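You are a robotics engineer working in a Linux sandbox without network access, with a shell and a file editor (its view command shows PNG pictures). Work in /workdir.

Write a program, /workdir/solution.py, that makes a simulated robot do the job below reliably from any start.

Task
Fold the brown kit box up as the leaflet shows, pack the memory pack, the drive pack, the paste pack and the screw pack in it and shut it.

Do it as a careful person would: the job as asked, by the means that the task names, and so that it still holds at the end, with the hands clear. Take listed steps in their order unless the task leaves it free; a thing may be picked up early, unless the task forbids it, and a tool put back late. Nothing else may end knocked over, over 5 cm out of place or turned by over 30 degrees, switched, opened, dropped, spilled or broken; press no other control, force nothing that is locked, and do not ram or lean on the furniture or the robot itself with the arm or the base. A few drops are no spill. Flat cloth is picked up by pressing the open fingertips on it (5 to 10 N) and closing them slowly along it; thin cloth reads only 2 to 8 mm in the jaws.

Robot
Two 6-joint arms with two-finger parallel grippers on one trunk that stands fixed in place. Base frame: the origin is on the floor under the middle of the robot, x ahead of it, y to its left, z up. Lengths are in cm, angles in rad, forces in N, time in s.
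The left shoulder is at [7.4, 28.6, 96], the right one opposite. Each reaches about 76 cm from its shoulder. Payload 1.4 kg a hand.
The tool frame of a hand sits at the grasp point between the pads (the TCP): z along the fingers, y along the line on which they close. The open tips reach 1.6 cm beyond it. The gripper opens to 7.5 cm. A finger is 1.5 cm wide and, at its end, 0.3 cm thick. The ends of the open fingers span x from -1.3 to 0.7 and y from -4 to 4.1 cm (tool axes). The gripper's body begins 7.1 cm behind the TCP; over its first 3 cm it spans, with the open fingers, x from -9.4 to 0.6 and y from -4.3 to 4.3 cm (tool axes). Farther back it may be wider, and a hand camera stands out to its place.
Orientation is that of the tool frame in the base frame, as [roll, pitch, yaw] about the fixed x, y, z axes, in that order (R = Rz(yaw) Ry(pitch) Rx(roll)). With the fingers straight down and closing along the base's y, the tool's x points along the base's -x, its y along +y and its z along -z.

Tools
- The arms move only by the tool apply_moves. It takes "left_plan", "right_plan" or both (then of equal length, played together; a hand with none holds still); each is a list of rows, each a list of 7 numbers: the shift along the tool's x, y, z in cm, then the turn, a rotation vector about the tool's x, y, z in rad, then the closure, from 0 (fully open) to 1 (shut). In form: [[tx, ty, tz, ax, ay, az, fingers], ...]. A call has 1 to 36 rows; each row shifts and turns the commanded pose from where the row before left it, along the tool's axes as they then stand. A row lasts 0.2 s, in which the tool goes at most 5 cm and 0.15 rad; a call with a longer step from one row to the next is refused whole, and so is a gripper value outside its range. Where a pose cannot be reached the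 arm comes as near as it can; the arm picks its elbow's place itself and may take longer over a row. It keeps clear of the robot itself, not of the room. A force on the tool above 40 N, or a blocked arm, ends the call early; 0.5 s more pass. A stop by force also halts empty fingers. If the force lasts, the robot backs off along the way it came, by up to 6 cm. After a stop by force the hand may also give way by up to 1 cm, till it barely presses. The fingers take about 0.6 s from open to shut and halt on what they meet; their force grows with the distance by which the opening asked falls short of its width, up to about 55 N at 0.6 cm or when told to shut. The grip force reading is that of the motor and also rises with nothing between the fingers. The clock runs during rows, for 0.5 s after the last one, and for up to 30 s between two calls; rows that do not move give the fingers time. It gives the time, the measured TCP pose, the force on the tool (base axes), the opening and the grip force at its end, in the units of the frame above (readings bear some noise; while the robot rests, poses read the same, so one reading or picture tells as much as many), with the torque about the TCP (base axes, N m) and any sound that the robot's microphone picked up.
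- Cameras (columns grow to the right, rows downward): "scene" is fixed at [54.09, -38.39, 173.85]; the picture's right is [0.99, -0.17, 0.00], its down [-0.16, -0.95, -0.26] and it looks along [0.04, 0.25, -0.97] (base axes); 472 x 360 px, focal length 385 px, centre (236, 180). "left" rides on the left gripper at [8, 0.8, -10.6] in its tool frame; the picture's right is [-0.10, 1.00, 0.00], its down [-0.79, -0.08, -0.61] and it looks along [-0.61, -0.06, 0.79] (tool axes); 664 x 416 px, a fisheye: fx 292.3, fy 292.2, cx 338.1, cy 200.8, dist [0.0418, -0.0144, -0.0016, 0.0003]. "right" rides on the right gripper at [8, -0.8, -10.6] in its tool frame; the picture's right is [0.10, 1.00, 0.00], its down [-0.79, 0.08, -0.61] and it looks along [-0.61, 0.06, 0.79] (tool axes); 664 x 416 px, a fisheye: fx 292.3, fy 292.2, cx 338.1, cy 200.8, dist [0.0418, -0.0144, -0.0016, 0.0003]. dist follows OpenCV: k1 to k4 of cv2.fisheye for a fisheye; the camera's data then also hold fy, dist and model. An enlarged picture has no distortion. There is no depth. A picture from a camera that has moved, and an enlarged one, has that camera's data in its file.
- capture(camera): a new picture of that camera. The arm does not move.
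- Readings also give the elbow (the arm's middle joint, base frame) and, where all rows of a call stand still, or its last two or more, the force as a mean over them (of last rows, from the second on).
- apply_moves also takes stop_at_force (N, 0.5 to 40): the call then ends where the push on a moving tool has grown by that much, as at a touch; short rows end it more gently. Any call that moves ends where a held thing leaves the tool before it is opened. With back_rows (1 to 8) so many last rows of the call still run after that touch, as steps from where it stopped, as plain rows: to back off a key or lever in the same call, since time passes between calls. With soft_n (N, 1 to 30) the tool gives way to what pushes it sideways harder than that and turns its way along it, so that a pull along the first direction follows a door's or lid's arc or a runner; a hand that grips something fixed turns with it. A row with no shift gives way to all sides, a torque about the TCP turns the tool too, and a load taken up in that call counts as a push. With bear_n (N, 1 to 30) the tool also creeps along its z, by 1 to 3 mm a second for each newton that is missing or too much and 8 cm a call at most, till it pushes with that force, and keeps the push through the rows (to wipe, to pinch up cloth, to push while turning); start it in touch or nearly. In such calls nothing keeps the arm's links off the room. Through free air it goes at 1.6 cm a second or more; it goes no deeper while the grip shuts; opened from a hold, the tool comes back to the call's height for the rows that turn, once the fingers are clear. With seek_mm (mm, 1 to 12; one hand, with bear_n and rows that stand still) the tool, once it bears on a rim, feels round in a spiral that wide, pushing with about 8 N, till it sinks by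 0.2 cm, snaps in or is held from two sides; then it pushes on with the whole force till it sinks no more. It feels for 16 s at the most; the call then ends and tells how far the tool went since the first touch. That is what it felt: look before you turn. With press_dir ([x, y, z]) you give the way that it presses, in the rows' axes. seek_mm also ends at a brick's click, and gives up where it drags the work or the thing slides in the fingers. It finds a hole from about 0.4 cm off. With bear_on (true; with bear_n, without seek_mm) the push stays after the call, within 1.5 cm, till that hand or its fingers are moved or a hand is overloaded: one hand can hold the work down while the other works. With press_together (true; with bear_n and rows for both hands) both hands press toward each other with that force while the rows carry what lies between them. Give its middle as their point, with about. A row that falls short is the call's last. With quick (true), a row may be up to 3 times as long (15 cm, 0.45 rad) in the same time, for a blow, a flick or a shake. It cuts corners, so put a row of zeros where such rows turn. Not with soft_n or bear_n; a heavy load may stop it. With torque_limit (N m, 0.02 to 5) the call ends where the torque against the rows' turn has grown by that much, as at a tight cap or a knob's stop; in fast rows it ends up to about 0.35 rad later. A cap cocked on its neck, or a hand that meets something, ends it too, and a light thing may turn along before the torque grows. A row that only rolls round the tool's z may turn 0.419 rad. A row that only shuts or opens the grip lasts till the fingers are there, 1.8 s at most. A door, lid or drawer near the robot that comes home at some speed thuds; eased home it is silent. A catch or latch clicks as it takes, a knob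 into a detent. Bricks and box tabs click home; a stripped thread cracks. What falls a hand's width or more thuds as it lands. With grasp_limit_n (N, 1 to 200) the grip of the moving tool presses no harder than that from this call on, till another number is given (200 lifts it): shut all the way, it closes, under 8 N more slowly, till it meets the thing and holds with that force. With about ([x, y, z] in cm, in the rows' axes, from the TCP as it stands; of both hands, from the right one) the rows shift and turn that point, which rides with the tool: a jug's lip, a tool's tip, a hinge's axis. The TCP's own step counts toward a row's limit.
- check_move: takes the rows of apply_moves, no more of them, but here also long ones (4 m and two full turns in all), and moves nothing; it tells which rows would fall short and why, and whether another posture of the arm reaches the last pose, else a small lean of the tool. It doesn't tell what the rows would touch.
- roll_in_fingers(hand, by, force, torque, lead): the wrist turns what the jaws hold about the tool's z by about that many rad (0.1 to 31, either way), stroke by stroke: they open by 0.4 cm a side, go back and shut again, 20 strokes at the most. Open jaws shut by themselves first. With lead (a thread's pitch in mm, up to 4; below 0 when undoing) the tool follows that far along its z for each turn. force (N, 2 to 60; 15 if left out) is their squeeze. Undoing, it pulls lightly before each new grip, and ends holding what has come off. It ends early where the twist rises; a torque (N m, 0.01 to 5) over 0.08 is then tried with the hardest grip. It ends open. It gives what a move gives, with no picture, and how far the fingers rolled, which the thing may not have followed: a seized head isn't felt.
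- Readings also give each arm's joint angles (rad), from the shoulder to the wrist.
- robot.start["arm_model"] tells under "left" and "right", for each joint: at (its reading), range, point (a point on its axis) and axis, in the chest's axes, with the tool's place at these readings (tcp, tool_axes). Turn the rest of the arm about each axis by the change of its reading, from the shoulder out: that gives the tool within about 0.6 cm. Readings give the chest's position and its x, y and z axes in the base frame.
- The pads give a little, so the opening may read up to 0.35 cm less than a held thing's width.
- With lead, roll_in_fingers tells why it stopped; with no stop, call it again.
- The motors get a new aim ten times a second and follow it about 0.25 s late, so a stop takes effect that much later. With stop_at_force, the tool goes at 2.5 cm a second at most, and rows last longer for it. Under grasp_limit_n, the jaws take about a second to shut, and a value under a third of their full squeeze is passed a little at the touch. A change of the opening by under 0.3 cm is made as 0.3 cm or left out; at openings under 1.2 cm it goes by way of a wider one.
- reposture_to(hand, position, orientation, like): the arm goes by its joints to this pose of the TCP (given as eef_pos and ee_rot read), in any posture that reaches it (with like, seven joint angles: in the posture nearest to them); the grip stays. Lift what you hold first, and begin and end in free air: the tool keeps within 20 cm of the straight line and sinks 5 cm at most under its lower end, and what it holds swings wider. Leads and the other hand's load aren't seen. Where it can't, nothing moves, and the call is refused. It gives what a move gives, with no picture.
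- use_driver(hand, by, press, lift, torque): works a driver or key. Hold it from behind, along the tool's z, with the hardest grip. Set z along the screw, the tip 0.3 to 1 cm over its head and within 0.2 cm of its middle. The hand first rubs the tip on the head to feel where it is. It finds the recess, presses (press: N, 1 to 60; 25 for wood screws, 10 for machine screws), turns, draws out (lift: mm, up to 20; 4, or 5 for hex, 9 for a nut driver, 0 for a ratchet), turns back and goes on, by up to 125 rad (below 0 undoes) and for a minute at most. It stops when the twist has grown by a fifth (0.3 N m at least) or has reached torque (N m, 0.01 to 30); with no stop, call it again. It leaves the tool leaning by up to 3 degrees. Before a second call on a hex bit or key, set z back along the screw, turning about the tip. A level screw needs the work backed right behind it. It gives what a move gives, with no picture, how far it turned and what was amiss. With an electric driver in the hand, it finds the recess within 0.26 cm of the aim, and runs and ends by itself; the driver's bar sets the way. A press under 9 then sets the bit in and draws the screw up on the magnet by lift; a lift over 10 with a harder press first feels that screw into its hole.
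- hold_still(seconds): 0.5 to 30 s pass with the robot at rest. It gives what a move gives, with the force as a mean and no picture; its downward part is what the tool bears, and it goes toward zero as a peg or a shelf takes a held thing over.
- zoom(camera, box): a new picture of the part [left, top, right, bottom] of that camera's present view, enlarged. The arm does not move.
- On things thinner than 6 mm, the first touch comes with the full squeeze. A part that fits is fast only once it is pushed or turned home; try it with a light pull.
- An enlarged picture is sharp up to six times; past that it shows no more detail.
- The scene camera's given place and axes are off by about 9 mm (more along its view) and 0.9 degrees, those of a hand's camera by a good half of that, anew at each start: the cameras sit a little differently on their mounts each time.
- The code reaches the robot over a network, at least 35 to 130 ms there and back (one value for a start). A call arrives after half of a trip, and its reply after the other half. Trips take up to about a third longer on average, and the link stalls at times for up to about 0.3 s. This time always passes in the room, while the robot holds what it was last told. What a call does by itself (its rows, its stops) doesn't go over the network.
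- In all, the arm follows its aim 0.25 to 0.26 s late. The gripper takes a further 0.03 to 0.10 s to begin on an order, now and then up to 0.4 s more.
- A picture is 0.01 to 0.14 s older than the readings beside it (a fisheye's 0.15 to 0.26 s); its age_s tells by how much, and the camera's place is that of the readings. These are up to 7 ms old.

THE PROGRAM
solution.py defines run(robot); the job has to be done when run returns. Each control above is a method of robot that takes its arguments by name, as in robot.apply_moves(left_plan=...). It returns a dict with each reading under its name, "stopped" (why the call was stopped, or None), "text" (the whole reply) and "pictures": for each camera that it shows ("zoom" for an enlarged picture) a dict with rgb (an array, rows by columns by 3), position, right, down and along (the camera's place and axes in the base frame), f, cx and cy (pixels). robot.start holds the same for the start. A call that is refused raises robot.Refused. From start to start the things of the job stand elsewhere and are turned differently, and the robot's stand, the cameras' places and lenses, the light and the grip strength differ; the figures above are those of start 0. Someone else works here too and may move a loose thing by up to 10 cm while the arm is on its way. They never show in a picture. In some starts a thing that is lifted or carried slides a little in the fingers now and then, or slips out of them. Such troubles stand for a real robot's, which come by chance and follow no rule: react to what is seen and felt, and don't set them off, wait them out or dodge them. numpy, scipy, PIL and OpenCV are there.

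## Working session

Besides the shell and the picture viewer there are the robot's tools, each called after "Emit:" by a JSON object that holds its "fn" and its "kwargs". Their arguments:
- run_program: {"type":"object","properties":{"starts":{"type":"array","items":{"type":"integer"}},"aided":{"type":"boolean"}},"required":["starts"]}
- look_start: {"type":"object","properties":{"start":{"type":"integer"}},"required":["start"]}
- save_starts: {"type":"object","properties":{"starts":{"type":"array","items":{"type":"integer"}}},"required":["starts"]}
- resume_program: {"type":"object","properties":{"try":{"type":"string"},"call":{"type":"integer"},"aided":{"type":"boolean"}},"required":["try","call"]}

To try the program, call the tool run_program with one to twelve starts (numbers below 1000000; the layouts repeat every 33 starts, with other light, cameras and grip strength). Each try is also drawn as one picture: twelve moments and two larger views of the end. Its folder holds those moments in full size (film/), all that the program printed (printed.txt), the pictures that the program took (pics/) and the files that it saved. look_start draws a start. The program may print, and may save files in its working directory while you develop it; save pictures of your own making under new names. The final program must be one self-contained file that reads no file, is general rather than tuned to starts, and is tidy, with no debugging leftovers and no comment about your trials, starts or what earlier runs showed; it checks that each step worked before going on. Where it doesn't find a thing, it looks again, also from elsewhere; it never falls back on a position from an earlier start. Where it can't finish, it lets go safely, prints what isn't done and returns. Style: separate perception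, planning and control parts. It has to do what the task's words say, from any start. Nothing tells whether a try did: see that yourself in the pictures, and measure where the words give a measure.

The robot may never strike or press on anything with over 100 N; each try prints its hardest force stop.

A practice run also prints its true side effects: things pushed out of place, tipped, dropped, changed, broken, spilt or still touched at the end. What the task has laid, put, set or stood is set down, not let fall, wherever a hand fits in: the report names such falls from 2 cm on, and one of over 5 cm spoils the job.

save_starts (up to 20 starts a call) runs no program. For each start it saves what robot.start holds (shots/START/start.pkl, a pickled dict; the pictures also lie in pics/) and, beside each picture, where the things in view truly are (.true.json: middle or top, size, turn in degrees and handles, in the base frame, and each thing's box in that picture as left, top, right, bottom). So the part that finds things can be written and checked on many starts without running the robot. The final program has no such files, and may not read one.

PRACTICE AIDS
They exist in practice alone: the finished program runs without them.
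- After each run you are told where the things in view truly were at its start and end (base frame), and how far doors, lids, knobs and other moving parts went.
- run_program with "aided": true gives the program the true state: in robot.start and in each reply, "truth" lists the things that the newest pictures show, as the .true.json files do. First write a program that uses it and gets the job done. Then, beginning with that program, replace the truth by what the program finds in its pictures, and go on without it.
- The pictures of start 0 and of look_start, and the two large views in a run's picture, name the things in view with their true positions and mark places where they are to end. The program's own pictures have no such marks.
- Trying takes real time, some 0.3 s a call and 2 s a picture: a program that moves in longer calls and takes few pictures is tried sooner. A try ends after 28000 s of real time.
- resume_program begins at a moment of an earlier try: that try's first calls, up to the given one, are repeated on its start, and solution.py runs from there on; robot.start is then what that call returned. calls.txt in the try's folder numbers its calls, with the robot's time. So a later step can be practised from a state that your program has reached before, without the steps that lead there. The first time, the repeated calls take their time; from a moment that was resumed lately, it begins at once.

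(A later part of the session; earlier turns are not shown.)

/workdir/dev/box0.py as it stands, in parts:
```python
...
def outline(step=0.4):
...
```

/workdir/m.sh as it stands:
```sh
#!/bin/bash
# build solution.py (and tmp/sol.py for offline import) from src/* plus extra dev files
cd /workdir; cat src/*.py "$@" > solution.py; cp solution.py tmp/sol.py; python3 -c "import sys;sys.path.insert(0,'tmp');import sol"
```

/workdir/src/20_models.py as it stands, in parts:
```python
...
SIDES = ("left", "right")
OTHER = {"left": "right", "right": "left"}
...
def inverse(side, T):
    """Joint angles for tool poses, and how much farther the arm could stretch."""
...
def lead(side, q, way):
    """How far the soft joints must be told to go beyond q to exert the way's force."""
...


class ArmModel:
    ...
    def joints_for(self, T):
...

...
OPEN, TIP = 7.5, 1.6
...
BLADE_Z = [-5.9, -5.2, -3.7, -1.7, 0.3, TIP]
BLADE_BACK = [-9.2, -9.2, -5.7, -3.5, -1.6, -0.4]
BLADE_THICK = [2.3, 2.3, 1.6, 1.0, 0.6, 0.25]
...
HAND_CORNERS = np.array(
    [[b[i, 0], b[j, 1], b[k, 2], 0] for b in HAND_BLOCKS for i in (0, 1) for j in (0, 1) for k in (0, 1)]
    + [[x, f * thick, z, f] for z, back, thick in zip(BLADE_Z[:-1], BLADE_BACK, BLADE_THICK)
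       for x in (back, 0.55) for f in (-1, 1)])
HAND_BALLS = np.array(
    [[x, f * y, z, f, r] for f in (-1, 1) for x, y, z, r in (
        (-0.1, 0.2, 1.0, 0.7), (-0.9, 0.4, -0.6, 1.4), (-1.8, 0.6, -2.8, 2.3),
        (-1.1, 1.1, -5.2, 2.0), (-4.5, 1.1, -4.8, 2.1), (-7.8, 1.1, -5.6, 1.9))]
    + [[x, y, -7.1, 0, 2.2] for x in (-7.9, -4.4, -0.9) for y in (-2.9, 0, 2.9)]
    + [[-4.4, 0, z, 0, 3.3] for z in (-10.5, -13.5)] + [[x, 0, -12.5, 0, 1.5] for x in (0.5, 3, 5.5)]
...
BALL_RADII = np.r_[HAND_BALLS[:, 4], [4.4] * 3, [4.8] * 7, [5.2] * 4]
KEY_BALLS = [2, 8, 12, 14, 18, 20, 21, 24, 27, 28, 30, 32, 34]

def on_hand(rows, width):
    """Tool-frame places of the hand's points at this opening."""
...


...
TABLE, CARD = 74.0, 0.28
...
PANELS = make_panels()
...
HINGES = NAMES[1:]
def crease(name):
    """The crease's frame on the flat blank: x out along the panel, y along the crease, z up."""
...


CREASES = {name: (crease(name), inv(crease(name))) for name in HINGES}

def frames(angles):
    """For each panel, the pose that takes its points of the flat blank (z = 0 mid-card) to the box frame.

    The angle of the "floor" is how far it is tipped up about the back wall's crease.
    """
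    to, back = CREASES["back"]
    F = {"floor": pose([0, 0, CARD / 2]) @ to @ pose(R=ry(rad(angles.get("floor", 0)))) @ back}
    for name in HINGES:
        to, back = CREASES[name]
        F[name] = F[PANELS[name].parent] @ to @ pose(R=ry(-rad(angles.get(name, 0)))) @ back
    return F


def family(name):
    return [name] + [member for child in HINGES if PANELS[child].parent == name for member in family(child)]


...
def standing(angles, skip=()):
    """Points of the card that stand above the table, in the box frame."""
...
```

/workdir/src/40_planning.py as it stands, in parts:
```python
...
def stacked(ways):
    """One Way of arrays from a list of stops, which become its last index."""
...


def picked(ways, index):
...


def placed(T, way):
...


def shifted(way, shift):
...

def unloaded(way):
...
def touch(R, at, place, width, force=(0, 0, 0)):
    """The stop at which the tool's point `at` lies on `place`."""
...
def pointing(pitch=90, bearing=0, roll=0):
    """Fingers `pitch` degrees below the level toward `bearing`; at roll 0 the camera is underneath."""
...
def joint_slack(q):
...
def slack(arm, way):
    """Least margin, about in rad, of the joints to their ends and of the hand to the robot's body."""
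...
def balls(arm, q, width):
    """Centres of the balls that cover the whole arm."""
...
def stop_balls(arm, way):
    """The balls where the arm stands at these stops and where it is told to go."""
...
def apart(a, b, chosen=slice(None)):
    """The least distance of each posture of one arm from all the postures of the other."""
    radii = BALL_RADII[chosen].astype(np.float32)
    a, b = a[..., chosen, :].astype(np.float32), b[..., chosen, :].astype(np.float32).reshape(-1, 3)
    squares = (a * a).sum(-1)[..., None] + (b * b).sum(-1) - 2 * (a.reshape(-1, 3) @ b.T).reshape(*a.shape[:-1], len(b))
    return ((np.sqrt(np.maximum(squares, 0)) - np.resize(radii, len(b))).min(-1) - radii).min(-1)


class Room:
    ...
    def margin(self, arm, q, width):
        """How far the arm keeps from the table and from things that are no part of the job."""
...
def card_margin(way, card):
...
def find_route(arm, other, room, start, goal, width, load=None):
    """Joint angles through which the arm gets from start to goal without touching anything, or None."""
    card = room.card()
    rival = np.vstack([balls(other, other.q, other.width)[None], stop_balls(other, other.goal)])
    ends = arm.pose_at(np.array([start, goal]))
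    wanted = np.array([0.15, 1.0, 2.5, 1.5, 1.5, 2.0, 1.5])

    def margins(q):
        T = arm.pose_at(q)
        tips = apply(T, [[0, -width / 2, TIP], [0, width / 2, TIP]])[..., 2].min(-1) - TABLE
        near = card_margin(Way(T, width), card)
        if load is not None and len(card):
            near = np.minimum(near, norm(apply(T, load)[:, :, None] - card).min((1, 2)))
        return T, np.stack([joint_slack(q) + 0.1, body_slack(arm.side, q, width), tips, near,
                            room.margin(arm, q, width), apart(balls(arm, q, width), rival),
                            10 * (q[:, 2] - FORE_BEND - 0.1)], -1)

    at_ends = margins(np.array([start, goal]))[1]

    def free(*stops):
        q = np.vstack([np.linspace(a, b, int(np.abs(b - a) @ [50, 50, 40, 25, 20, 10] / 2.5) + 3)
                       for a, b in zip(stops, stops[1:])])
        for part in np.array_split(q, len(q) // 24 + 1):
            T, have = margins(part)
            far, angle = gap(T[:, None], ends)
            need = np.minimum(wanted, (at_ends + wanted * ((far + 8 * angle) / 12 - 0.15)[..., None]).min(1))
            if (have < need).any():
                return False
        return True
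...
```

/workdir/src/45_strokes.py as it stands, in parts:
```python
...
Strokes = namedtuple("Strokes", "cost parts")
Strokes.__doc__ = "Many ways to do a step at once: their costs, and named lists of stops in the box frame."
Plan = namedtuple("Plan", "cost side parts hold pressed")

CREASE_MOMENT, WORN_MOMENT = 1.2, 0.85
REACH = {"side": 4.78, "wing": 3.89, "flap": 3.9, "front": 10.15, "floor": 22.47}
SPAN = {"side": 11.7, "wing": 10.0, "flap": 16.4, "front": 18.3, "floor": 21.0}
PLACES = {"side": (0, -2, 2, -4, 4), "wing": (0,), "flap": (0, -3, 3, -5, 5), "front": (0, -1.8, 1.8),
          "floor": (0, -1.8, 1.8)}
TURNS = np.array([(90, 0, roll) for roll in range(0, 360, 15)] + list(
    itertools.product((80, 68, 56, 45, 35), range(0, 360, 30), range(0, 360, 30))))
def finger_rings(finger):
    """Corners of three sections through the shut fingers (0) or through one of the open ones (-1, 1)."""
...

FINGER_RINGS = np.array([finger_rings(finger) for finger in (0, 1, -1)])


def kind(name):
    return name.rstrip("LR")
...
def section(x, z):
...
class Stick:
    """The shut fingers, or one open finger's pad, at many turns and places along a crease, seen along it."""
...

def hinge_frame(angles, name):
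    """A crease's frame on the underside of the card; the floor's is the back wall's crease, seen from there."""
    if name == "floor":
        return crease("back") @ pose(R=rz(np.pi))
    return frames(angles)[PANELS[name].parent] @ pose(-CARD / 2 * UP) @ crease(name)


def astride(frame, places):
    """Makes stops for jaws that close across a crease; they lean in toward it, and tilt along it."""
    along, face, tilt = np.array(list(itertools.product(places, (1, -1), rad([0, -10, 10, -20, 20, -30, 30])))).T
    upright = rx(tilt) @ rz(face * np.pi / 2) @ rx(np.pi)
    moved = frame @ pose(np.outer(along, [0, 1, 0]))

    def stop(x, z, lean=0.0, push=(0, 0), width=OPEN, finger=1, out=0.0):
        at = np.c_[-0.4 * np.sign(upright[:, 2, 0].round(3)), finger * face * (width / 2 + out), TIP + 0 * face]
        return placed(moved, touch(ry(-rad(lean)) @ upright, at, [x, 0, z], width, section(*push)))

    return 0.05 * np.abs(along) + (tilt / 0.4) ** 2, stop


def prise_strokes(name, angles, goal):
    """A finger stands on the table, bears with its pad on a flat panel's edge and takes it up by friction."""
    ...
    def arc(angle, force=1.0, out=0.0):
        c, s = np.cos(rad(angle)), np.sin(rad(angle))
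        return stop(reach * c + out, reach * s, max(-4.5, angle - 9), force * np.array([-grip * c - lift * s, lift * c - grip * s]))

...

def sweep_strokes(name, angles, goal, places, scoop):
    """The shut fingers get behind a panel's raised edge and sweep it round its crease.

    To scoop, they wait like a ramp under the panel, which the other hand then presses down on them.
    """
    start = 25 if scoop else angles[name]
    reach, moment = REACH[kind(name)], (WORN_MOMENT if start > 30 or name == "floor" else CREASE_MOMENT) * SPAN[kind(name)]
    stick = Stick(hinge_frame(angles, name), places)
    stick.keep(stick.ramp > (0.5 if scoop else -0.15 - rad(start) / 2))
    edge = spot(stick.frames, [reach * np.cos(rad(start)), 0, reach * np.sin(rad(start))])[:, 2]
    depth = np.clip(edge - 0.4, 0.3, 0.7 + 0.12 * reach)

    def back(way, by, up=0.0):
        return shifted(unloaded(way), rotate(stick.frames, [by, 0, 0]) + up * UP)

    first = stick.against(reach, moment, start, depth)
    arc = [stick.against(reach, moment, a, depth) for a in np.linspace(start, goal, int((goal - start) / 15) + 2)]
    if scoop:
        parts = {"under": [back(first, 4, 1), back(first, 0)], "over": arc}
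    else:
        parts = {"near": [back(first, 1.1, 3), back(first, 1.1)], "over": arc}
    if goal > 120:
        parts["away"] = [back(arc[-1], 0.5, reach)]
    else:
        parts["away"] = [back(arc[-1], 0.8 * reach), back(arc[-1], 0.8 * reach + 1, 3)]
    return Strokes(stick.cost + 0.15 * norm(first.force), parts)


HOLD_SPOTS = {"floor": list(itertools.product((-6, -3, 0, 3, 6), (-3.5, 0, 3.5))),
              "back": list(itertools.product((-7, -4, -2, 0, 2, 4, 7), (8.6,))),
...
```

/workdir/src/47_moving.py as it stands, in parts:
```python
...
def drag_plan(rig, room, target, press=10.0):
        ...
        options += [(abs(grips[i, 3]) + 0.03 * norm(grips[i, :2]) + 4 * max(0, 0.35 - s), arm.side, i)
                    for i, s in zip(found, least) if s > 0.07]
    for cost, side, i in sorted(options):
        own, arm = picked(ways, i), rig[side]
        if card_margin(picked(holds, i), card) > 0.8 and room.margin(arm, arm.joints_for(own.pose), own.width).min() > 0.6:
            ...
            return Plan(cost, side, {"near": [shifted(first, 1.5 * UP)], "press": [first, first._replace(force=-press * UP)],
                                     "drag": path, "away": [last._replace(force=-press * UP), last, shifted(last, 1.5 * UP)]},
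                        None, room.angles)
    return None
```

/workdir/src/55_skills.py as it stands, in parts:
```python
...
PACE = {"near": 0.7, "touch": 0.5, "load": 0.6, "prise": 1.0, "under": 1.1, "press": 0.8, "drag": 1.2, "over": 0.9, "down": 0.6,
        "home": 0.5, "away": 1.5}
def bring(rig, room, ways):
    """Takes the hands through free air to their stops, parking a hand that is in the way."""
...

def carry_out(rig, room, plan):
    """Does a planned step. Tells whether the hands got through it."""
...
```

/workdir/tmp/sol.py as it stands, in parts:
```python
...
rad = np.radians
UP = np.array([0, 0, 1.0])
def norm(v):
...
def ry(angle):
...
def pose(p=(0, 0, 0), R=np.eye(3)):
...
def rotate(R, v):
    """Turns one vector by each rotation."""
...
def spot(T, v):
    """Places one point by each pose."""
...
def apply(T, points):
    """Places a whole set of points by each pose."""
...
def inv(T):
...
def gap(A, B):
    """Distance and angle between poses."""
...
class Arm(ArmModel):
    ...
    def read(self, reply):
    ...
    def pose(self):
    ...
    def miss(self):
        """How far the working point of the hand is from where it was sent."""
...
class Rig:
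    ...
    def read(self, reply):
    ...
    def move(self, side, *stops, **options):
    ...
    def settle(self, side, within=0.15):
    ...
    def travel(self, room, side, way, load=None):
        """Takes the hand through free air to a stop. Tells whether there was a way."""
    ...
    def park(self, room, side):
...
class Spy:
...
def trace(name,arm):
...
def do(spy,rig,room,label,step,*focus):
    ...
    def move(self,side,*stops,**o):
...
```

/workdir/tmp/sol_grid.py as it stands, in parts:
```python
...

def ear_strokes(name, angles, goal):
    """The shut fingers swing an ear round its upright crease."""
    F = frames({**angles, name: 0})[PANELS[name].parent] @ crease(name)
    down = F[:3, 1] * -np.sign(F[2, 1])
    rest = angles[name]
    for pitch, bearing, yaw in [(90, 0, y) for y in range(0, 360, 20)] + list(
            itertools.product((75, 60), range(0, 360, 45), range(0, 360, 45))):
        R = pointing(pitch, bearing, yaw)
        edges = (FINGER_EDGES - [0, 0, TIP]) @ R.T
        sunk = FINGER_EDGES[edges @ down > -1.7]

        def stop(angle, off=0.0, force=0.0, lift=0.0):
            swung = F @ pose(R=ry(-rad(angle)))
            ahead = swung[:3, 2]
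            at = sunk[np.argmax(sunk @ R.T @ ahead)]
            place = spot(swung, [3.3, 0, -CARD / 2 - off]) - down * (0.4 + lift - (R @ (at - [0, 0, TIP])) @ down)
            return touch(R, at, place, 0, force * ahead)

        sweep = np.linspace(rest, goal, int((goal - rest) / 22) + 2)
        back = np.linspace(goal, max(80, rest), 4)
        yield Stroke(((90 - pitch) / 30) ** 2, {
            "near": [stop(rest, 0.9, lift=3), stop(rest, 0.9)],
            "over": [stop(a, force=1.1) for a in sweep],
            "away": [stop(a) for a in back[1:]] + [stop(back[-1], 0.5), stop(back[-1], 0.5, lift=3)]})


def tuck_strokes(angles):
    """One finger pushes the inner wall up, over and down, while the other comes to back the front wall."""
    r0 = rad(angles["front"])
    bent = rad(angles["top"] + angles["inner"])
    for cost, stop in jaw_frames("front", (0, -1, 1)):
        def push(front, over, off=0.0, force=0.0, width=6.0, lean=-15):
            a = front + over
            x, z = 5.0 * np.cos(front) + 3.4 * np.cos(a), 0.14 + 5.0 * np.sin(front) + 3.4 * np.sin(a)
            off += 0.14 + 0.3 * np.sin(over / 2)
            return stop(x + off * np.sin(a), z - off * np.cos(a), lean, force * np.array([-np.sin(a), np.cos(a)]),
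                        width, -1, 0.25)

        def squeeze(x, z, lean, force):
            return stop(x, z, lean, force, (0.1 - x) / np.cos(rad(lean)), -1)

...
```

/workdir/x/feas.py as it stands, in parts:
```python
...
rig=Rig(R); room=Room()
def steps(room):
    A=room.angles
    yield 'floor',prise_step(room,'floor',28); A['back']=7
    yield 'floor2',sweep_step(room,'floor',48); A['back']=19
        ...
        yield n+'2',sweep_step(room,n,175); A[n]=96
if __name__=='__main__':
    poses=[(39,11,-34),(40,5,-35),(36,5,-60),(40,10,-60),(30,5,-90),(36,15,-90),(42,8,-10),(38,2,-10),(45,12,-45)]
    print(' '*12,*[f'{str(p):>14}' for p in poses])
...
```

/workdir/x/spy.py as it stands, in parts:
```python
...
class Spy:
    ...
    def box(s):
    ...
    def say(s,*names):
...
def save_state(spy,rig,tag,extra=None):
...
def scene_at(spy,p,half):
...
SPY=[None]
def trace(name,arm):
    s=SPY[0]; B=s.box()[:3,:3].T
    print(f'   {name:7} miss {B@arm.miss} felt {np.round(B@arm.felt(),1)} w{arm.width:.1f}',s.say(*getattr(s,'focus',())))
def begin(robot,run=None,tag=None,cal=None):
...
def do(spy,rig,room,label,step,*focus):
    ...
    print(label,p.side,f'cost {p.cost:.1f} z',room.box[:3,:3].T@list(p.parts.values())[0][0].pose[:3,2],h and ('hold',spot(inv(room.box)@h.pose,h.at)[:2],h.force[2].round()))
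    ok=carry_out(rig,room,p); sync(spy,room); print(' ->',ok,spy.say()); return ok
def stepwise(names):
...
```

```bash
cd /workdir; python3 - <<'E'
import re
p='src/20_models.py'; s=open(p).read()
old=s[s.index('def frames(angles):'):s.index('def family')]
new='''def frames(angles):
    """For each panel, the pose that takes its points of the flat blank (z = 0 mid-card) to the box frame.

    With "tipped" among the angles, the lid lies flat on the table in place of the floor.
    """
    F = {"floor": pose([0, 0, CARD / 2])}
    for name in HINGES:
        to, back = CREASES[name]
        F[name] = F[PANELS[name].parent] @ to @ pose(R=ry(-rad(angles.get(name, 0)))) @ back
    level = F["floor"] @ inv(F["lid"]) if "tipped" in angles else np.eye(4)
    return {name: level @ T for name, T in F.items()}


'''
s=s.replace(old,new)
s=s.replace('''KEY_BALLS = [2, 8''','''# The robot's own guard keeps the arms farther apart than their true sizes ask.
GUARD_RADII = BALL_RADII + np.r_[[0.4] * 12, 2.6, 0.5, 2.6, 1, 0, 1, [0.4] * 10, [2] * 14]
KEY_BALLS = [2, 8''')
open(p,'w').write(s)
p='src/40_planning.py'; s=open(p).read()
s=s.replace("radii = BALL_RADII[chosen]","radii = GUARD_RADII[chosen]").replace("wanted = np.array([0.15, 1.0, 2.5, 1.5, 1.5, 2.0, 1.5])","wanted = np.array([0.15, 1.0, 2.5, 1.5, 1.5, 1.0, 1.5])")
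open(p,'w').write(s)

p='src/45_strokes.py'; s=open(p).read()
s=s.replace('"cost side parts hold pressed")','"cost side parts hold pressed tip", defaults=(None, None, None))')
s=s.replace('"floor": 22.47','"lid": 15.19').replace('"floor": 21.0','"lid": 17.5').replace('"floor": (0, -1.8, 1.8)','"lid": (0, -3, 3)')
old=s[s.index('def hinge_frame'):s.index('def astride')]
s=s.replace(old,'''def hinge_frame(angles, name):
    """A crease's frame on the underside of the card."""
    return frames(angles)[PANELS[name].parent] @ pose(-CARD / 2 * UP) @ crease(name)


''')
s=s.replace("start = 25 if scoop else angles[name]","start = 20 if scoop else angles[name]").replace('(WORN_MOMENT if start > 30 or name == "floor" else CREASE_MOMENT)','(WORN_MOMENT if angles[name] > 4 else CREASE_MOMENT)')
s=s[:s.index('HOLD_SPOTS =')]
s+='''def ear_strokes(name, angles, goal):
    """The shut fingers swing an ear round its upright crease."""
    F = frames({**angles, name: 0})[PANELS[name].parent] @ crease(name)
    down = F[:3, 1] * -np.sign(F[2, 1])
    R = pointing(*TURNS[TURNS[:, 0] > 50].T)
    edges = apply(pose(R=R), FINGER_EDGES - [0, 0, TIP])
    sunk, rows = edges @ down > -1.7, np.arange(len(R))

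    def stop(angle, off=0.0, force=0.0, lift=0.0):
        swung = F @ pose(R=ry(-rad(angle)))
        ahead = swung[:3, 2]
        first = np.where(sunk, edges @ ahead, -9).argmax(1)
        place = spot(swung, [3.3, 0, -CARD / 2 - off]) + np.outer(edges[rows, first] @ down - 0.4 - lift, down)
        return touch(R, FINGER_EDGES[first], place, 0, force * ahead)

    rest = angles[name]
    back = np.linspace(goal, max(70, rest), 4)
    return Strokes(4 * (1 + R[:, 2, 2]), {
        "near": [stop(rest, 0.9, lift=3), stop(rest, 0.9)],
        "over": [stop(a, force=1.2) for a in np.linspace(rest, goal, int((goal - rest) / 22) + 2)],
        "away": [stop(a) for a in back[1:]] + [stop(back[-1], 0.5), stop(back[-1], 0.5, lift=3)]})


def tuck_strokes(angles):
    """One finger pushes the inner wall up, over and down, while the other comes to back the front wall."""
    cost, stop = astride(hinge_frame(angles, "front"), (0, -1.5, 1.5))
    rest, bent, upright = rad(angles["front"]), rad(angles["top"] + angles["inner"]), rad(90)

    def push(front, over, force):
        a = front + over
        off = CARD / 2 + 0.3 * np.sin(over / 2)
        x, z = 5.0 * np.cos(front) + 3.6 * np.cos(a), CARD / 2 + 5.0 * np.sin(front) + 3.6 * np.sin(a)
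        return stop(x + off * np.sin(a), z - off * np.cos(a), -15, force * np.array([-np.sin(a), np.cos(a)]), 6.0, -1, 0.25)

    def squeeze(x, z, lean, force):
        return stop(x, z, lean, (0, -force), (0.1 - x) / np.cos(rad(lean)), -1)

    x, z = 5 * np.cos(rest) + 5.5 * np.cos(rest + bent), 5 * np.sin(rest) + 5.5 * np.sin(rest + bent)
    first = stop(x + 1.3, z - 1.8, -15, width=6.0, finger=-1, out=0.25)
    return Strokes(cost, {
        "near": [shifted(first, 3.5 * UP), first],
        "over": [push(a, bent, 2) for a in rad(np.array([70, 90])) if a > rest + 0.2]
        + [push(upright, a, 4.5) for a in rad(np.array([25, 50, 70])) if a > bent] + [squeeze(-4.1, 5.2, -15, 4)],
        "down": [squeeze(-3.9, 4.2, -12, 4), squeeze(-3.2, 3.1, -6, 3), squeeze(-2.2, 2.3, 0, 1.5), squeeze(-1.3, 1.9, 0, 0)],
        "home": [stop(-0.34, 1.9, width=0.6, finger=0)],
        "away": [stop(-0.34, 1.9, width=3.0, finger=0), stop(-0.34, 6.5, width=3.0, finger=0)]})


# ======================================================================== planning: which hand does what

HOLD_SPOTS = {"floor": list(itertools.product((-6, -3, 0, 3, 6), (-3.5, 0, 3.5))),
              "lid": list(itertools.product((-7, -3.5, 0, 3.5, 7), (13.5, 16, 19)))}


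def fingertip(R):
    """The corner of the shut fingers' end that comes down first."""
    return np.array([0.4, 0.25, TIP]) * np.where([True, True, False], -np.tanh(8 * R[..., 2, :]), 1)


def thinned(order, count):
    """The first few of a ranking, and ever fewer of the rest."""
    return order[np.unique(np.geomspace(1, len(order), count).round().astype(int)) - 1] if len(order) > count else order


def reachable(side, poses):
    q, stretch = inverse(side, poses)
    return np.minimum(joint_slack(q) + 0.03, stretch) > 0


def tipped(angles):
    """Pressing the raised lid flat tips the floor up; its weight opens the crease a little."""
    return {**angles, "tipped": 1, "lid": angles["lid"] - 4}


class Holds:
    """The ways in which the shut fingers can press a panel on the table while the card takes these shapes."""

    def __init__(self, room, panel, shapes):
        self.room, self.panel = room, panel
        self.spots = np.array([[*at, CARD] for at in HOLD_SPOTS[panel]])
        R = np.tile(pointing(*TURNS[TURNS[:, 0] > 40].T), (len(self.spots), 1, 1))
        which = np.repeat(np.arange(len(self.spots)), len(R) // len(self.spots))
        ways = touch(R, fingertip(R), self.spots[which], 0, -UP)
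        card = cKDTree(np.vstack([standing(shape) for shape in shapes]))
        free = card.query(apply(ways.pose, on_hand(HAND_BALLS, 0)), distance_upper_bound=5)[0] - HAND_BALLS[:, 4]
        clear = (free.min(1) > 0.4) & (apply(ways.pose, on_hand(HAND_CORNERS, 0))[..., 2].min(1) > 0.6)
        self.all, self.all_spots = picked(ways, clear), which[clear]

    def presses(self, ways):
        """How hard a hold at each spot has to press to keep the blank from sliding, turning or tipping."""
        points, forces = spot(ways.pose, ways.at), ways.force
        twist = np.cross(points - self.spots[:, None], forces)[..., 2]
        need = (np.hypot(norm(forces[:, :2]), twist / 10) / 0.45 + np.maximum(forces[:, 2], 0)).max(1)
        for axis, sign in itertools.product((0, 1), (1, -1)):
            edge = (sign * PANELS[self.panel].outline[:, axis]).min()
            tipping = (forces[:, 2] * (sign * points[:, axis] - edge) - sign * forces[:, axis] * points[:, 2]).max()
            need = np.maximum(need, 1.3 * (tipping - 8) / (sign * self.spots[:, axis] - edge))
        return np.maximum(need, 5)

    def within_reach(self, arm, box):
        """Makes a function that gives this arm's best holds, with their costs, beside the other arm's strokes."""
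        found = np.flatnonzero(reachable(arm.side, box @ self.all.pose))
        ways = placed(box, picked(self.all, found))
        ease = slack(arm, ways._replace(force=8 * ways.force))
        cost = 1 + ways.pose[:, 2, 2] + 4 * np.maximum(0, 0.3 - ease)
        best = thinned(np.flatnonzero(ease > 0.07)[np.argsort(cost[ease > 0.07])], 900)
        ways, cost, spots = picked(ways, best), cost[best], self.all_spots[found[best]]
        q = arm.joints_for(ways.pose)
        most, own = np.minimum(22, 0.245 / np.abs(lead(arm.side, q, ways)).max(1)), balls(arm, q, ways.width)

        def beside(rival, strokes):
            press = self.presses(strokes)[spots]
            able = np.flatnonzero(press < most)
            distance = apart(own[able], rival, KEY_BALLS)
            total = cost[able] + press[able] / 10 + 0.3 * np.maximum(0, 3 - distance)
            return [(total[k], picked(ways, able[k])._replace(force=-press[able[k]] * UP))
                    for k in np.flatnonzero(distance > 0.5)[np.argsort(total[distance > 0.5])][:3]]

        return beside

    def safe(self, arm, hold, rival):
        return (slack(arm, hold) > 0.07 and self.room.margin(arm, arm.joints_for(hold.pose), 0.0) > 1
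                and apart(stop_balls(arm, hold), rival).min() > 0)

    def pressing(self, box, hold):
        """The stops on which the hand comes down on the panel."""
        level = spot(inv(box) @ hold.pose, hold.at)
        raised = rotate(box, spot(frames(self.room.angles)[self.panel], level - CARD / 2 * UP) - level)
        return [shifted(unloaded(hold), raised + 2.5 * UP), shifted(unloaded(hold), raised), unloaded(hold), hold]


class Step:
    """A step's strokes, and the ways in which the other hand could hold the blank down meanwhile."""

    def __init__(self, room, strokes, moving, swing, held="floor", tip_first=False):
        self.room = room
        self.pressed = tipped(room.angles) if held == "lid" else room.angles
        self.names = [name for name, part in strokes.parts.items() for _ in part]
        ways = stacked([way for part in strokes.parts.values() for way in part])
        clear = apply(ways.pose, on_hand(HAND_CORNERS, ways.width))[..., 2].min((1, 2)) > 0.3
        self.ways, self.cost = picked(ways, clear), strokes.cost[clear]
        self.keys = np.linspace(0, len(self.names) - 1, 4).round().astype(int)
        self.still, self.checked = standing(self.pressed, skip=family(moving)), {}
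        self.holds = held and Holds(room, held, [{**self.pressed, **change} for change in [{}, *swing]])
        self.tips = tip_first and Holds(room, "lid", [tipped(room.angles)])

    def fits(self, i):
        if i not in self.checked:
            self.checked[i] = card_margin(picked(self.ways, i), self.still).min() > 0.25
        return self.checked[i]

    def workers(self, arm, box):
        """Numbers and costs of some strokes that this arm can do."""
        found = np.flatnonzero(reachable(arm.side, box @ self.ways.pose[:, self.keys]).all(1))
        least = slack(arm, placed(box, picked(self.ways, np.ix_(found, self.keys)))).min(1)
        cost = self.cost[found] + 6 * np.maximum(0, 0.25 - least)
        best = thinned(np.flatnonzero(least > 0.07)[np.argsort(cost[least > 0.07])], 60)
        good = slack(arm, placed(box, picked(self.ways, found[best]))).min(1) > 0.07
        return list(zip(found[best[good]], cost[best[good]]))

    def options(self, arm, helper, box):
        """Costs of this arm's strokes, each with the holds that suit it best."""
        strokes = self.workers(arm, box)
        if not (self.holds and strokes):
            return [(cost, arm, i, None) for i, cost in strokes]
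        beside = self.holds.within_reach(helper, box)
        return [(cost + more, arm, i, hold) for i, cost in strokes for more, hold in beside(
            stop_balls(arm, placed(box, picked(self.ways, (i, self.keys))))[:, 1], picked(self.ways, i))]

    def tipping(self, helper, box, rival):
        """The stops on which the helper tips the floor up while the other hand comes under it."""
        for _, hold in self.tips.within_reach(helper, box)(rival, unloaded(picked(self.ways, 0))):
            if self.tips.safe(helper, hold, rival):
                return self.tips.pressing(box, hold)
        return None

    def plan(self, rig, box):
        """The best way to do the step with the box at this pose, or None."""
        options = [option for side in SIDES for option in self.options(rig[side], rig[OTHER[side]], box)]
        for cost, arm, i, hold in sorted(options, key=lambda option: option[0]):
            own, helper = placed(box, picked(self.ways, i)), rig[OTHER[arm.side]]
            if not self.fits(i) or self.room.margin(arm, arm.joints_for(own.pose), own.width).min() < 0.6:
                continue
            rival = stop_balls(arm, own)
            if hold and not self.holds.safe(helper, hold, rival):
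                continue
            tip = self.tips and self.tipping(helper, box, rival[:2])
            if tip is None:
                continue
            parts = {name: [] for name in self.names}
            for k, name in enumerate(self.names):
                parts[name].append(picked(own, k))
            return Plan(cost, arm.side, parts, hold and self.holds.pressing(box, hold), self.pressed, tip)
        return None


def prise_step(room, name, goal):
    return Step(room, prise_strokes(name, room.angles, goal), name, [{name: goal}])


def sweep_step(room, name, goal):
    held = "lid" if PANELS[name].parent == "lid" else "floor"
    angles = tipped(room.angles) if held == "lid" else room.angles
    scoop = name != "lid" and angles[name] < 12
    swing = [{name: a} for a in np.linspace(angles[name], goal, 4)]
    return Step(room, sweep_strokes(name, angles, goal, scoop), name, swing, held, scoop and held == "floor")


def ear_step(room, name, goal):
    return Step(room, ear_strokes(name, room.angles, goal), name, [{name: a} for a in (45, 90, 130, goal)])


def tuck_step(room):
    swing = [{"front": 90, "top": min(a, 90), "inner": max(0, a - 90)} for a in (0, 45, 90, 135)]
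    return Step(room, tuck_strokes(room.angles), "front", swing)
'''
s=s.replace("def sweep_strokes(name, angles, goal, places, scoop)","def sweep_strokes(name, angles, goal, scoop)").replace("Stick(hinge_frame(angles, name), places)","Stick(hinge_frame(angles, name), PLACES[kind(name)])")
s=s.replace('''FINGER_RINGS = np.array([finger_rings(finger) for finger in (0, 1, -1)])
''','''FINGER_RINGS = np.array([finger_rings(finger) for finger in (0, 1, -1)])
FINGER_EDGES = np.array([[x, s * np.interp(z, BLADE_Z, BLADE_THICK), z] for z in np.arange(TIP, -2.5, -0.2)
                         for x in (0.42, np.interp(z, BLADE_Z, BLADE_BACK)) for s in (-1, 1)])
''')
open(p,'w').write(s)

p='src/55_skills.py'; s=open(p).read()
s=s[:s.index('def carry_out')]
s+='''def press(rig, side, stops):
    rig.settle(side, 0.25)
    rig.move(side, *stops[1:], step=0.8)
    trace("hold", rig[side])


def let_up(rig, side, stops):
    rig.move(side, *stops[-2::-1], step=0.8)


def carry_out(rig, room, plan):
    """Does a planned step. Tells whether the hands got through it."""
    side, helper = plan.side, OTHER[plan.side]
    arm, first = rig[side], next(iter(plan.parts.values()))[0]
    angles, scoops = room.angles, "under" in plan.parts
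    early = plan.tip or (not scoops and plan.hold)
    if not plan.hold:
        rig.park(room, helper)
        bring(rig, room, {side: first})
    elif plan.tip or (early and "tipped" in plan.pressed):
        rig.park(room, side)
        bring(rig, room, {helper: early[0]})
    else:
        bring(rig, room, {helper: plan.hold[0], side: first})
    if early:
        press(rig, helper, early)
        room.angles = tipped(angles) if plan.tip else plan.pressed
    through = gap(arm.goal.pose, first.pose)[0] < 0.1 or rig.travel(room, side, first)
    room.angles = angles
    holding = early
    if through:
        rig.settle(side)
        offset = np.zeros(3)
        for name, part in plan.parts.items():
            if through or name == "away":
                through &= rig.move(side, *[shifted(way, offset) for way in part], step=PACE[name])
                if name == "touch":
                    offset[2] += np.clip(arm.miss[2], -0.6, 0.6)
                if name == "load":
                    offset[:2] += np.clip(arm.miss[:2], -1, 1)
                trace(name, arm)
                if name == "under":
                    if plan.tip:
                        let_up(rig, helper, plan.tip)
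                        through &= rig.travel(room, helper, plan.hold[0])
                        trace("rests", arm)
                    holding = through and plan.hold
                    if holding:
                        press(rig, helper, plan.hold)
    if holding:
        let_up(rig, helper, holding)
    return through
'''
open(p,'w').write(s)
p='src/47_moving.py'; s=open(p).read()
s=s.replace("shifted(last, 1.5 * UP)]},\n                        None, room.angles)","shifted(last, 1.5 * UP)]})")
open(p,'w').write(s)
p='x/feas.py'; s=open(p).read()
old=s[s.index("    yield 'floor',"):s.index("if __name__")]
s=s.replace(old,'''    yield 'lid',prise_step(room,'lid',32); A['lid']=6
    yield 'lid2',sweep_step(room,'lid',58); A['lid']=25
    for n in ('sideL','sideR'):
        yield n,sweep_step(room,n,88); A[n]=46
    for n in ('sideL','sideR'):
        yield n+'2',sweep_step(room,n,158); A[n]=88
    for n in ('earL','earR','heelL','heelR'): yield n,ear_step(room,n,145); A[n]=82
    yield 'front',sweep_step(room,'front',88); A['front']=46
    yield 'tuck',tuck_step(room)
    A.update(front=90,top=90,inner=90,earL=90,earR=90)
    for n in ('wingL','wingR','flap'):
        yield n,sweep_step(room,n,88); A[n]=46
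        yield n+'2',sweep_step(room,n,175); A[n]=96
''').replace("(39,11,-34),","(39,7.7,-34),")
open(p,'w').write(s)
E
./m.sh; OPENBLAS_NUM_THREADS=1 timeout 500 python3 x/feas.py
```

```text
             (39, 7.7, -34)   (40, 5, -35)   (36, 5, -60)  (40, 10, -60)   (30, 5, -90)  (36, 15, -90)   (42, 8, -10)   (38, 2, -10)  (45, 12, -45)
lid      42          l  1.7         l  1.8         l  2.4         l  3.2         l  2.4              -         l  1.5         l  1.5         l  3.2 0.6s
lid2   1011          l  0.8         l  0.9         l  1.0         l  1.9              -              -         l  0.7         l  0.7         l  1.5 1.0s
sideL   185          l  2.5         l  2.0         l  1.7         l  1.6         l  1.6         l  1.6              -              -              - 2.0s
sideR   185          r  1.9         r  2.0         r  1.6         r  1.7         r  1.7         r  1.6              -              -         r  1.9 1.2s
sideL2 2730          l  1.1         l  1.0         l  1.0         l  1.0         l  1.0         l  1.0         r  1.3         r  1.5         l  1.1 3.7s
sideR2 2730          r  1.1         r  1.1         r  1.0         r  1.0         r  1.0         r  1.0         l  1.3         r  1.2         r  1.1 3.5s
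earL    456          r  0.8         r  0.8         l  1.2         l  0.9         l  1.3         l  0.7         r  0.6         r  0.7         r  0.9 2.4s
earR    456          r  0.5         r  0.5         r  0.5         r  0.5         r  1.4         r  0.6         r  0.7         r  0.6         r  0.8 2.6s
heelL   456          l  0.7         l  0.6         l  0.7         l  0.6         l  0.6         l  0.6         l  0.7         l  0.9         l  0.8 2.1s
heelR   456          l  1.1         l  1.6         r  1.4         l  1.1         r  0.8         r  0.8         l  0.8         l  0.7         l  1.4 1.8s
front   135          r  1.2         r  1.2              -              -              -              -         r  1.2         r  1.2         r  1.3 0.9s
tuck     42          r  1.3         r  1.1              -              -              -              -         r  1.3         r  1.1         r  2.1 0.2s
wingL    37          l  2.6         l  2.4         l  1.9         l  2.6         l  1.7         l  1.9              -              -              - 0.2s
wingL2  509          l  2.0         l  1.9         l  1.3         l  1.9         l  1.1         l  1.3         r  1.4         l  1.5              - 1.1s
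wingR    37               -              -         r  2.0              -         r  1.8         r  1.8              -              -              - 0.2s
wingR2  509               -         r  2.7         r  1.4         r  2.0         r  1.1         r  1.3         l  2.9         l  1.9              - 1.1s
flap    185               -              -              -              -              -              -         l  3.9         l  2.7              - 0.2s
flap2  2545               -              -         l  3.4              -         r  3.1         l  5.4         l  3.4         l  2.1              - 1.1s
```

```bash
cd /workdir; cat > x/t1.py <<'E'
def run(robot):
    spy,rig,room=begin(robot,'038_start9','placed'); A=lambda n:room.angles[n]
    do(spy,rig,room,'lid',prise_step(room,'lid',34),'lid','back','flap')
    if A('lid')+A('back')<3: return
    do(spy,rig,room,'lid2',sweep_step(room,'lid',60),'lid','back','flap'); save_state(spy,rig,'lid')
    if A('lid')<15: return
    for n in ('sideR','sideL'):
        do(spy,rig,room,n,sweep_step(room,n,88),n,'lid'); save_state(spy,rig,n)
        if A(n)<15: return
E
./m.sh x/spy.py x/t1.py
```

```text
(no output)
```

Emit:
{"fn": "resume_program", "kwargs": {"try": "038_start9", "call": 36, "aided": true}}

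```text
start 9: the program ran to its end; ended at 93 s after 20 calls; force stops 0; side effects: none; picture: runs/040_start9/film.png
truly, at the start (base frame, cm): brown kit box middle [45.8, 12.2, 74.1], turned -29.0 degrees; memory pack middle [63.8, -6.5, 75.2], turned -46.0 degrees; brown kit box inside top [45.9, 12.3, 74.3], turned -29.0 degrees; drive pack middle [68.8, -1.6, 75.2], turned -46.0 degrees; paste pack middle [58.7, -11.3, 75.3], turned -46.0 degrees; screw pack middle [53.8, -15.9, 75.3], turned -46.0 degrees; brown kit box left front ear middle [31.5, 10.2, 74.1], turned to -0.0 degrees (shut 90.0, open 0.0); brown kit box left side middle [35.8, 17.8, 74.1], turned to 0.0 degrees (shut 90.0, open 0.0); brown kit box front wall middle [41.7, 4.7, 74.1], turned to -0.0 degrees (shut 90.0, open 0.0); brown kit box wall top middle [40.3, 2.3, 74.1], turned to -0.0 degrees (shut 90.0, open 0.0); brown kit box inner wall middle [39.0, -0.1, 74.1], turned to -0.0 degrees (shut 90.0, open 0.0); brown kit box left back ear middle [39.9, 25.2, 74.1], turned to 0.0 degrees (shut 90.0, open 0.0); brown kit box back wall middle [50.0, 19.7, 74.1], turned to -0.0 degrees (shut 90.0, open 0.0); brown kit box right front ear middle [51.7, -1.1, 74.1], turned to -0.0 degrees (shut 90.0, open 0.0); brown kit box left lid wing middle [45.0, 32.0, 74.1], turned to 0.0 degrees (shut 90.0, open 0.0); brown kit box right side middle [55.9, 6.5, 74.1], turned to 0.0 degrees (shut 90.0, open 0.0)
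truly, at the end (base frame, cm): brown kit box middle [38.9, 7.6, 74.2], turned -34.0 degrees; memory pack middle [63.8, -6.5, 75.2], turned -46.0 degrees; brown kit box inside top [39.0, 7.7, 74.3], turned -34.0 degrees; drive pack middle [68.8, -1.6, 75.2], turned -46.0 degrees; paste pack middle [58.7, -11.3, 75.3], turned -46.0 degrees; screw pack middle [53.8, -15.9, 75.3], turned -46.0 degrees; brown kit box left side middle [29.3, 14.0, 74.2], turned to 0.0 degrees (shut 90.0, open 0.0); brown kit box left front ear middle [24.5, 6.8, 74.2], turned to 0.2 degrees (shut 90.0, open 0.0); brown kit box front wall middle [34.2, 0.5, 74.2], turned to 0.2 degrees (shut 90.0, open 0.0); brown kit box lid flap middle [52.4, 27.7, 74.4], turned to 0.7 degrees (shut 90.0, open 0.0); brown kit box wall top middle [32.6, -1.8, 74.2], turned to 0.0 degrees (shut 90.0, open 0.0); brown kit box lid middle [48.2, 21.4, 74.3], turned to 1.1 degrees (shut 90.0, open 0.0); brown kit box inner wall middle [31.1, -4.0, 74.2], turned to 0.0 degrees (shut 90.0, open 0.0); brown kit box left back ear middle [34.1, 21.1, 74.2], turned to 0.0 degrees (shut 90.0, open 0.0); brown kit box left lid wing middle [39.7, 27.5, 74.3], turned to 0.0 degrees (shut 90.0, open 0.0); brown kit box back wall middle [43.7, 14.7, 74.1], turned to -0.0 degrees (shut 90.0, open 0.0)
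truly, parts that move: brown kit box left front ear turns from 90 (shut) to 0 (open) degrees: -0 at the start, -0 to 0.2 on the way, 0.2 at the end; brown kit box left side turns from 90 (shut) to 0 (open) degrees: 0 at the start, 0 to 0 on the way, 0 at the end; brown kit box front wall turns from 90 (shut) to 0 (open) degrees: -0 at the start, -0 to 0.2 on the way, 0.2 at the end; brown kit box wall top turns from 90 (shut) to 0 (open) degrees: -0 at the start, -0 to -0 on the way, 0 at the end; brown kit box inner wall turns from 90 (shut) to 0 (open) degrees: -0 at the start, -0 to -0 on the way, 0 at the end; brown kit box left back ear turns from 90 (shut) to 0 (open) degrees: 0 at the start, 0 to 0 on the way, 0 at the end; brown kit box back wall turns from 90 (shut) to 0 (open) degrees: -0 at the start, -0 to 12.3 on the way, -0 at the end; brown kit box right front ear turns from 90 (shut) to 0 (open) degrees: -0 at the start, -0 to -0 on the way, 0 at the end
lid left cost 1.7 z [-0.   -0.08 -1.  ] ('hold', array([-6. , -3.5]), np.float64(-15.0))
  !! 60.0 ['right hand out of reach, approached as far as the arm can: row 12 (row 12: the arm would meet the other arm; short by 2.8 cm and
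  !! 62.1 ['right hand out of reach, approached as far as the arm can: row 1 (row 1: the arm would meet the other arm; short by 2.7 cm and 0
  !! 64.0 ['right hand out of reach, approached as far as the arm can: row 1 (row 1: the arm would meet the other arm; short by 2.4 cm and 0
   hold    miss [-0.13 -0.3  -0.44] felt [  0.3  -0.4 -13.6] w0.0 [39.0,7.7,-34] 
   near    miss [0.04 0.17 0.17] felt [ 0.2 -0.  -0.8] w7.5 [39.0,7.7,-34] 
   touch   miss [ 0.09  0.02 -0.23] felt [-0.2 -0.2 -3.2] w7.5 [39.0,7.7,-34] 
   load    miss [ 0.06 -0.19  0.09] felt [-0.2 -3.9 -0.9] w7.5 [38.9,7.6,-34] 
   prise   miss [0.25 0.4  0.27] felt [-0.3 -5.3 -1.4] w7.5 [38.9,7.6,-34] back=12 lid=17 flap=4
   away    miss [ 0.05  0.12 -0.09] felt [ 0.1 -0.1  0.3] w7.5 [38.9,7.6,-34] 
 -> True [38.9,7.6,-34]
```

```bash
cd /workdir; python3 - <<'E'
p='src/45_strokes.py'; s=open(p).read()
s=s.replace("        return stop(reach * c + out, reach * s, max(-4.5, angle - 9), force * np.array([-grip * c - lift * s, lift * c - grip * s]))",
"        push = force * np.array([-grip * c - lift * s, lift * c - grip * s])\n        return stop(reach * c + out, reach * s, np.interp(angle, [4.5, 25, 50], [-4.5, 15, 32]), push)")
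open(p,'w').write(s)
p='src/40_planning.py'; s=open(p).read()
s=s.replace("    at_ends = margins(np.array([start, goal]))[1]\n","    at_ends = margins(np.array([start, goal]))[1]\n    if at_ends[1, 5] < -0.5:\n        return None\n")
open(p,'w').write(s)
E
sed -i "s/'lid',34)/'lid',47)/; s/'lid',60)/'lid',66)/" x/t1.py; ./m.sh x/spy.py x/t1.py
```

```text
(no output)
```

Emit:
{"fn": "resume_program", "kwargs": {"try": "038_start9", "call": 36, "aided": true}}

```text
start 9: the program ran to its end; ended at 181 s after 51 calls; force stops 0; side effects: none; picture: runs/041_start9/film.png
truly, at the start (base frame, cm): brown kit box middle [45.8, 12.2, 74.1], turned -29.0 degrees; memory pack middle [63.8, -6.5, 75.2], turned -46.0 degrees; brown kit box inside top [45.9, 12.3, 74.3], turned -29.0 degrees; drive pack middle [68.8, -1.6, 75.2], turned -46.0 degrees; paste pack middle [58.7, -11.3, 75.3], turned -46.0 degrees; screw pack middle [53.8, -15.9, 75.3], turned -46.0 degrees; brown kit box left front ear middle [31.5, 10.2, 74.1], turned to -0.0 degrees (shut 90.0, open 0.0); brown kit box left side middle [35.8, 17.8, 74.1], turned to 0.0 degrees (shut 90.0, open 0.0); brown kit box front wall middle [41.7, 4.7, 74.1], turned to -0.0 degrees (shut 90.0, open 0.0); brown kit box wall top middle [40.3, 2.3, 74.1], turned to -0.0 degrees (shut 90.0, open 0.0); brown kit box inner wall middle [39.0, -0.1, 74.1], turned to -0.0 degrees (shut 90.0, open 0.0); brown kit box left back ear middle [39.9, 25.2, 74.1], turned to 0.0 degrees (shut 90.0, open 0.0); brown kit box back wall middle [50.0, 19.7, 74.1], turned to -0.0 degrees (shut 90.0, open 0.0); brown kit box right front ear middle [51.7, -1.1, 74.1], turned to -0.0 degrees (shut 90.0,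 open 0.0); brown kit box left lid wing middle [45.0, 32.0, 74.1], turned to 0.0 degrees (shut 90.0, open 0.0); brown kit box right side middle [55.9, 6.5, 74.1], turned to 0.0 degrees (shut 90.0, open 0.0)
truly, at the end (base frame, cm): brown kit box middle [38.8, 7.9, 74.2], turned -35.0 degrees; memory pack middle [63.8, -6.5, 75.2], turned -46.0 degrees; brown kit box inside top [38.9, 8.1, 74.3], turned -35.0 degrees; drive pack middle [68.8, -1.6, 75.2], turned -46.0 degrees; paste pack middle [58.7, -11.3, 75.3], turned -46.0 degrees; screw pack middle [53.8, -15.9, 75.3], turned -46.0 degrees; brown kit box back wall middle [43.7, 15.0, 74.1], turned to -0.0 degrees (shut 90.0, open 0.0); brown kit box left back ear middle [34.7, 21.2, 75.7], turned to 1.3 degrees (shut 90.0, open 0.0); brown kit box left side middle [29.7, 14.2, 75.7], turned to 40.0 degrees (shut 90.0, open 0.0); brown kit box right side middle [47.9, 1.6, 75.6], turned to 36.4 degrees (shut 90.0, open 0.0); brown kit box front wall middle [33.9, 0.9, 74.2], turned to 0.1 degrees (shut 90.0, open 0.0); brown kit box right back ear middle [52.7, 8.6, 75.6], turned to 1.0 degrees (shut 90.0, open 0.0); brown kit box lid middle [48.2, 21.4, 75.7], turned to 15.4 degrees (shut 90.0, open 0.0); brown kit box wall top middle [32.3, -1.4, 74.2], turned to -0.0 degrees (shut 90.0, open 0.0); brown kit box left lid wing middle [39.7, 27.6, 75.7], turned to 0.1 degrees (shut 90.0, open 0.0); brown kit box left front ear middle [24.8, 7.0, 75.7], turned to 0.0 degrees (shut 90.0, open 0.0)
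truly, parts that move: brown kit box left front ear turns from 90 (shut) to 0 (open) degrees: -0 at the start, -0 to -0 on the way, 0 at the end; brown kit box left side turns from 90 (shut) to 0 (open) degrees: 0 at the start, 0 to 84.1 on the way, 40 at the end; brown kit box front wall turns from 90 (shut) to 0 (open) degrees: -0 at the start, -0 to 0.1 on the way, 0.1 at the end; brown kit box wall top turns from 90 (shut) to 0 (open) degrees: -0 at the start, -0 to -0 on the way, -0 at the end; brown kit box inner wall turns from 90 (shut) to 0 (open) degrees: -0 at the start, -0 to -0 on the way, 0 at the end; brown kit box left back ear turns from 90 (shut) to 0 (open) degrees: 0 at the start, 0 to 1.4 on the way, 1.3 at the end; brown kit box back wall turns from 90 (shut) to 0 (open) degrees: -0 at the start, -1.4 to 6.6 on the way, -0 at the end; brown kit box right front ear turns from 90 (shut) to 0 (open) degrees: -0 at the start, -0 to -0 on the way, 0 at the end
 cost 1.7 z [ 0.17 -0.08 -0.98] ('hold', array([ 3. , -3.5]), np.float64(-15.0))
   hold    miss [ 0.03 -0.26 -0.43] felt [ -0.   -0.2 -14. ] w0.0 [39.0,7.7,-34] 
   near    miss [-0.04  0.01  0.11] felt [ 0.   0.1 -0.3] w7.5 [39.0,7.7,-34] 
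   touch   miss [-0.27 -0.15 -0.19] felt [ 0.2 -0.1 -3.7] w7.5 [39.0,7.7,-34] 
   load    miss [-0.4  -0.18 -0.02] felt [ 0.4 -4.1 -1.1] w7.5 [38.9,7.7,-34] 
   prise   miss [0.16 0.4  0.17] felt [-0.3 -5.2 -2.1] w7.5 [38.9,7.6,-34] back=7 lid=38 flap=4
   away    miss [-0.25  0.05 -0.22] felt [-0.  -0.4  0.8] w7.5 [38.9,7.6,-34] lid=9
 -> True [38.9,7.6,-34] lid=9
lid2 left cost 0.8 z [ 0.37  0.   -0.93] ('hold', array([6., 0.]), np.float64(-5.0))
   hold    miss [-0.22 -0.09 -0.21] felt [ 0.2 -0.2 -4.3] w0.0 [38.9,7.6,-34] lid=9
   near    miss [-0.01  0.13  0.18] felt [ 0.2 -0.1 -0.7] w7.5 [38.9,7.6,-34] lid=2
   over    miss [0.27 1.49 1.19] felt [ 0.6 -2.8 -2.6] w7.5 [38.9,7.6,-34] back=6 lid=53 flap=3
   away    miss [-0.18 -0.11 -0.21] felt [0.2 0.1 0.3] w7.5 [38.9,7.6,-34] lid=53
 -> True [38.9,7.6,-34] lid=18
# lid call 58
sideR right cost 1.9 z [-0.41  0.71 -0.57] ('hold', array([0. , 3.5]), np.float64(-10.0))
   hold    miss [-0.05 -0.11 -0.13] felt [-0.   0.2 -4.2] w0.0 [39.1,7.9,-34 TILT11] lid=13
   under   miss [-0.06 -0.16 -0.34] felt [0.1 0.4 0.1] w7.5 [39.1,7.9,-34 TILT11] lid=13
   rests   miss [-0.17 -0.14 -0.38] felt [0.3 0.1 0.3] w7.5 [38.9,7.8,-33 TILT4] lid=15
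   hold    miss [-0.07  0.11 -0.14] felt [-0.1 -0.1 -9.9] w0.0 [38.8,7.8,-34 TILT1] lid=15 sideR=15
   over    miss [ 0.19 -0.32 -0.42] felt [-4.5  0.8 -0.2] w7.5 [38.6,7.9,-34] lid=16 sideR=78
   away    miss [-0.06 -0.04 -0.37] felt [ 0.2 -0.1  0.6] w7.5 [38.6,7.9,-34] lid=16 sideR=37
 -> True [38.6,7.9,-34] lid=16 sideR=37
# sideR call 73
sideL left cost 2.7 z [ 0.61 -0.35 -0.71] ('hold', array([0. , 3.5]), np.float64(-10.0))
   hold    miss [-0.04 -0.28 -0.34] felt [-0.1 -0.2 -4.4] w0.0 [38.7,8.1,-35 TILT12] lid=13
   under   miss [-0.1  -0.05 -0.07] felt [ 0.7 -0.4 -0.8] w7.5 [38.7,8.1,-35 TILT12] lid=13
   rests   miss [-0.02 -0.04 -0.07] felt [ 0.1  0.1 -0.2] w7.5 [38.7,7.9,-35 TILT3] lid=15
   hold    miss [-0.01 -0.14 -0.47] felt [ 0.2 -0.8 -8.2] w0.0 [38.8,7.9,-35] lid=15 sideL=12
   over    miss [ 0.14 -0.01  0.25] felt [ 5.  -0.3 -1.2] w7.5 [38.8,7.9,-35] lid=15 sideL=84
   away    miss [-0.02 -0.    0.06] felt [ 0.6 -0.1 -0.2] w7.5 [38.8,7.9,-35] lid=15 sideL=40
 -> True [38.8,7.9,-35] lid=15 sideL=40 sideR=36
# sideL call 87
```

```bash
cd /workdir; python3 - <<'E'
p='src/45_strokes.py'; s=open(p).read()
s=s.replace('''    if scoop:
        parts = {"under"''','''    clear = np.ones(len(depth), bool)
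    for way, a in zip(arc, rad(np.linspace(start, goal, len(arc)))):
        idle = spot(inv(stick.frames) @ way.pose, way.at * [1, -1, 1])
        beyond = idle @ section(np.cos(a), np.sin(a))
        clear &= (way.width == 0) | (idle[:, 2] > 0.5) & (
            (idle @ section(-np.sin(a), np.cos(a)) > 0.6) | (beyond > reach + 0.5) | (beyond < 0))
    if scoop:
        parts = {"under"''').replace("return Strokes(stick.cost + 0.15 * norm(first.force), parts)","return Strokes(np.where(clear, stick.cost + 0.15 * norm(first.force), np.inf), parts)")
s=s.replace("clear = apply(ways.pose, on_hand(HAND_CORNERS, ways.width))[..., 2].min((1, 2)) > 0.3\n","clear = apply(ways.pose, on_hand(HAND_CORNERS, ways.width))[..., 2].min((1, 2)) > 0.3\n        clear &= np.isfinite(strokes.cost)\n")
open(p,'w').write(s)
p='x/spy.py'; s=open(p).read()
s=s.replace("def trace(name,arm):\n","QUIET=['hold','near','away','under','rests','touch','load']\ndef trace(name,arm):\n    if name in QUIET: return\n")
s=s.replace("print(' ->',ok,spy.say())","print(' ->',ok,spy.say(*focus))")
open(p,'w').write(s)
E
cat > x/t1.py <<'E'
def run(robot):
    spy,rig,room=begin(robot,'041_start9','sideL'); A=lambda n:room.angles[n]
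    for n in ('sideR','sideL'):
        goal=158
        for k in range(3):
            do(spy,rig,room,f'{n}:{goal:.0f}',sweep_step(room,n,goal),n,'lid')
            if A(n)>83: break
            goal=min(178,goal+(87-A(n))/0.58)
    save_state(spy,rig,'sides')
    if min(A('sideL'),A('sideR'))<80: return
    for n in ('earR','earL','heelR','heelL'):
        do(spy,rig,room,n,ear_step(room,n,145 if n[0]=='e' else 160),n,'side'+n[-1])
    save_state(spy,rig,'ears'); scene_at(spy,room.box[:3,3],16)
E
./m.sh x/spy.py x/t1.py
```

```text
(no output)
```

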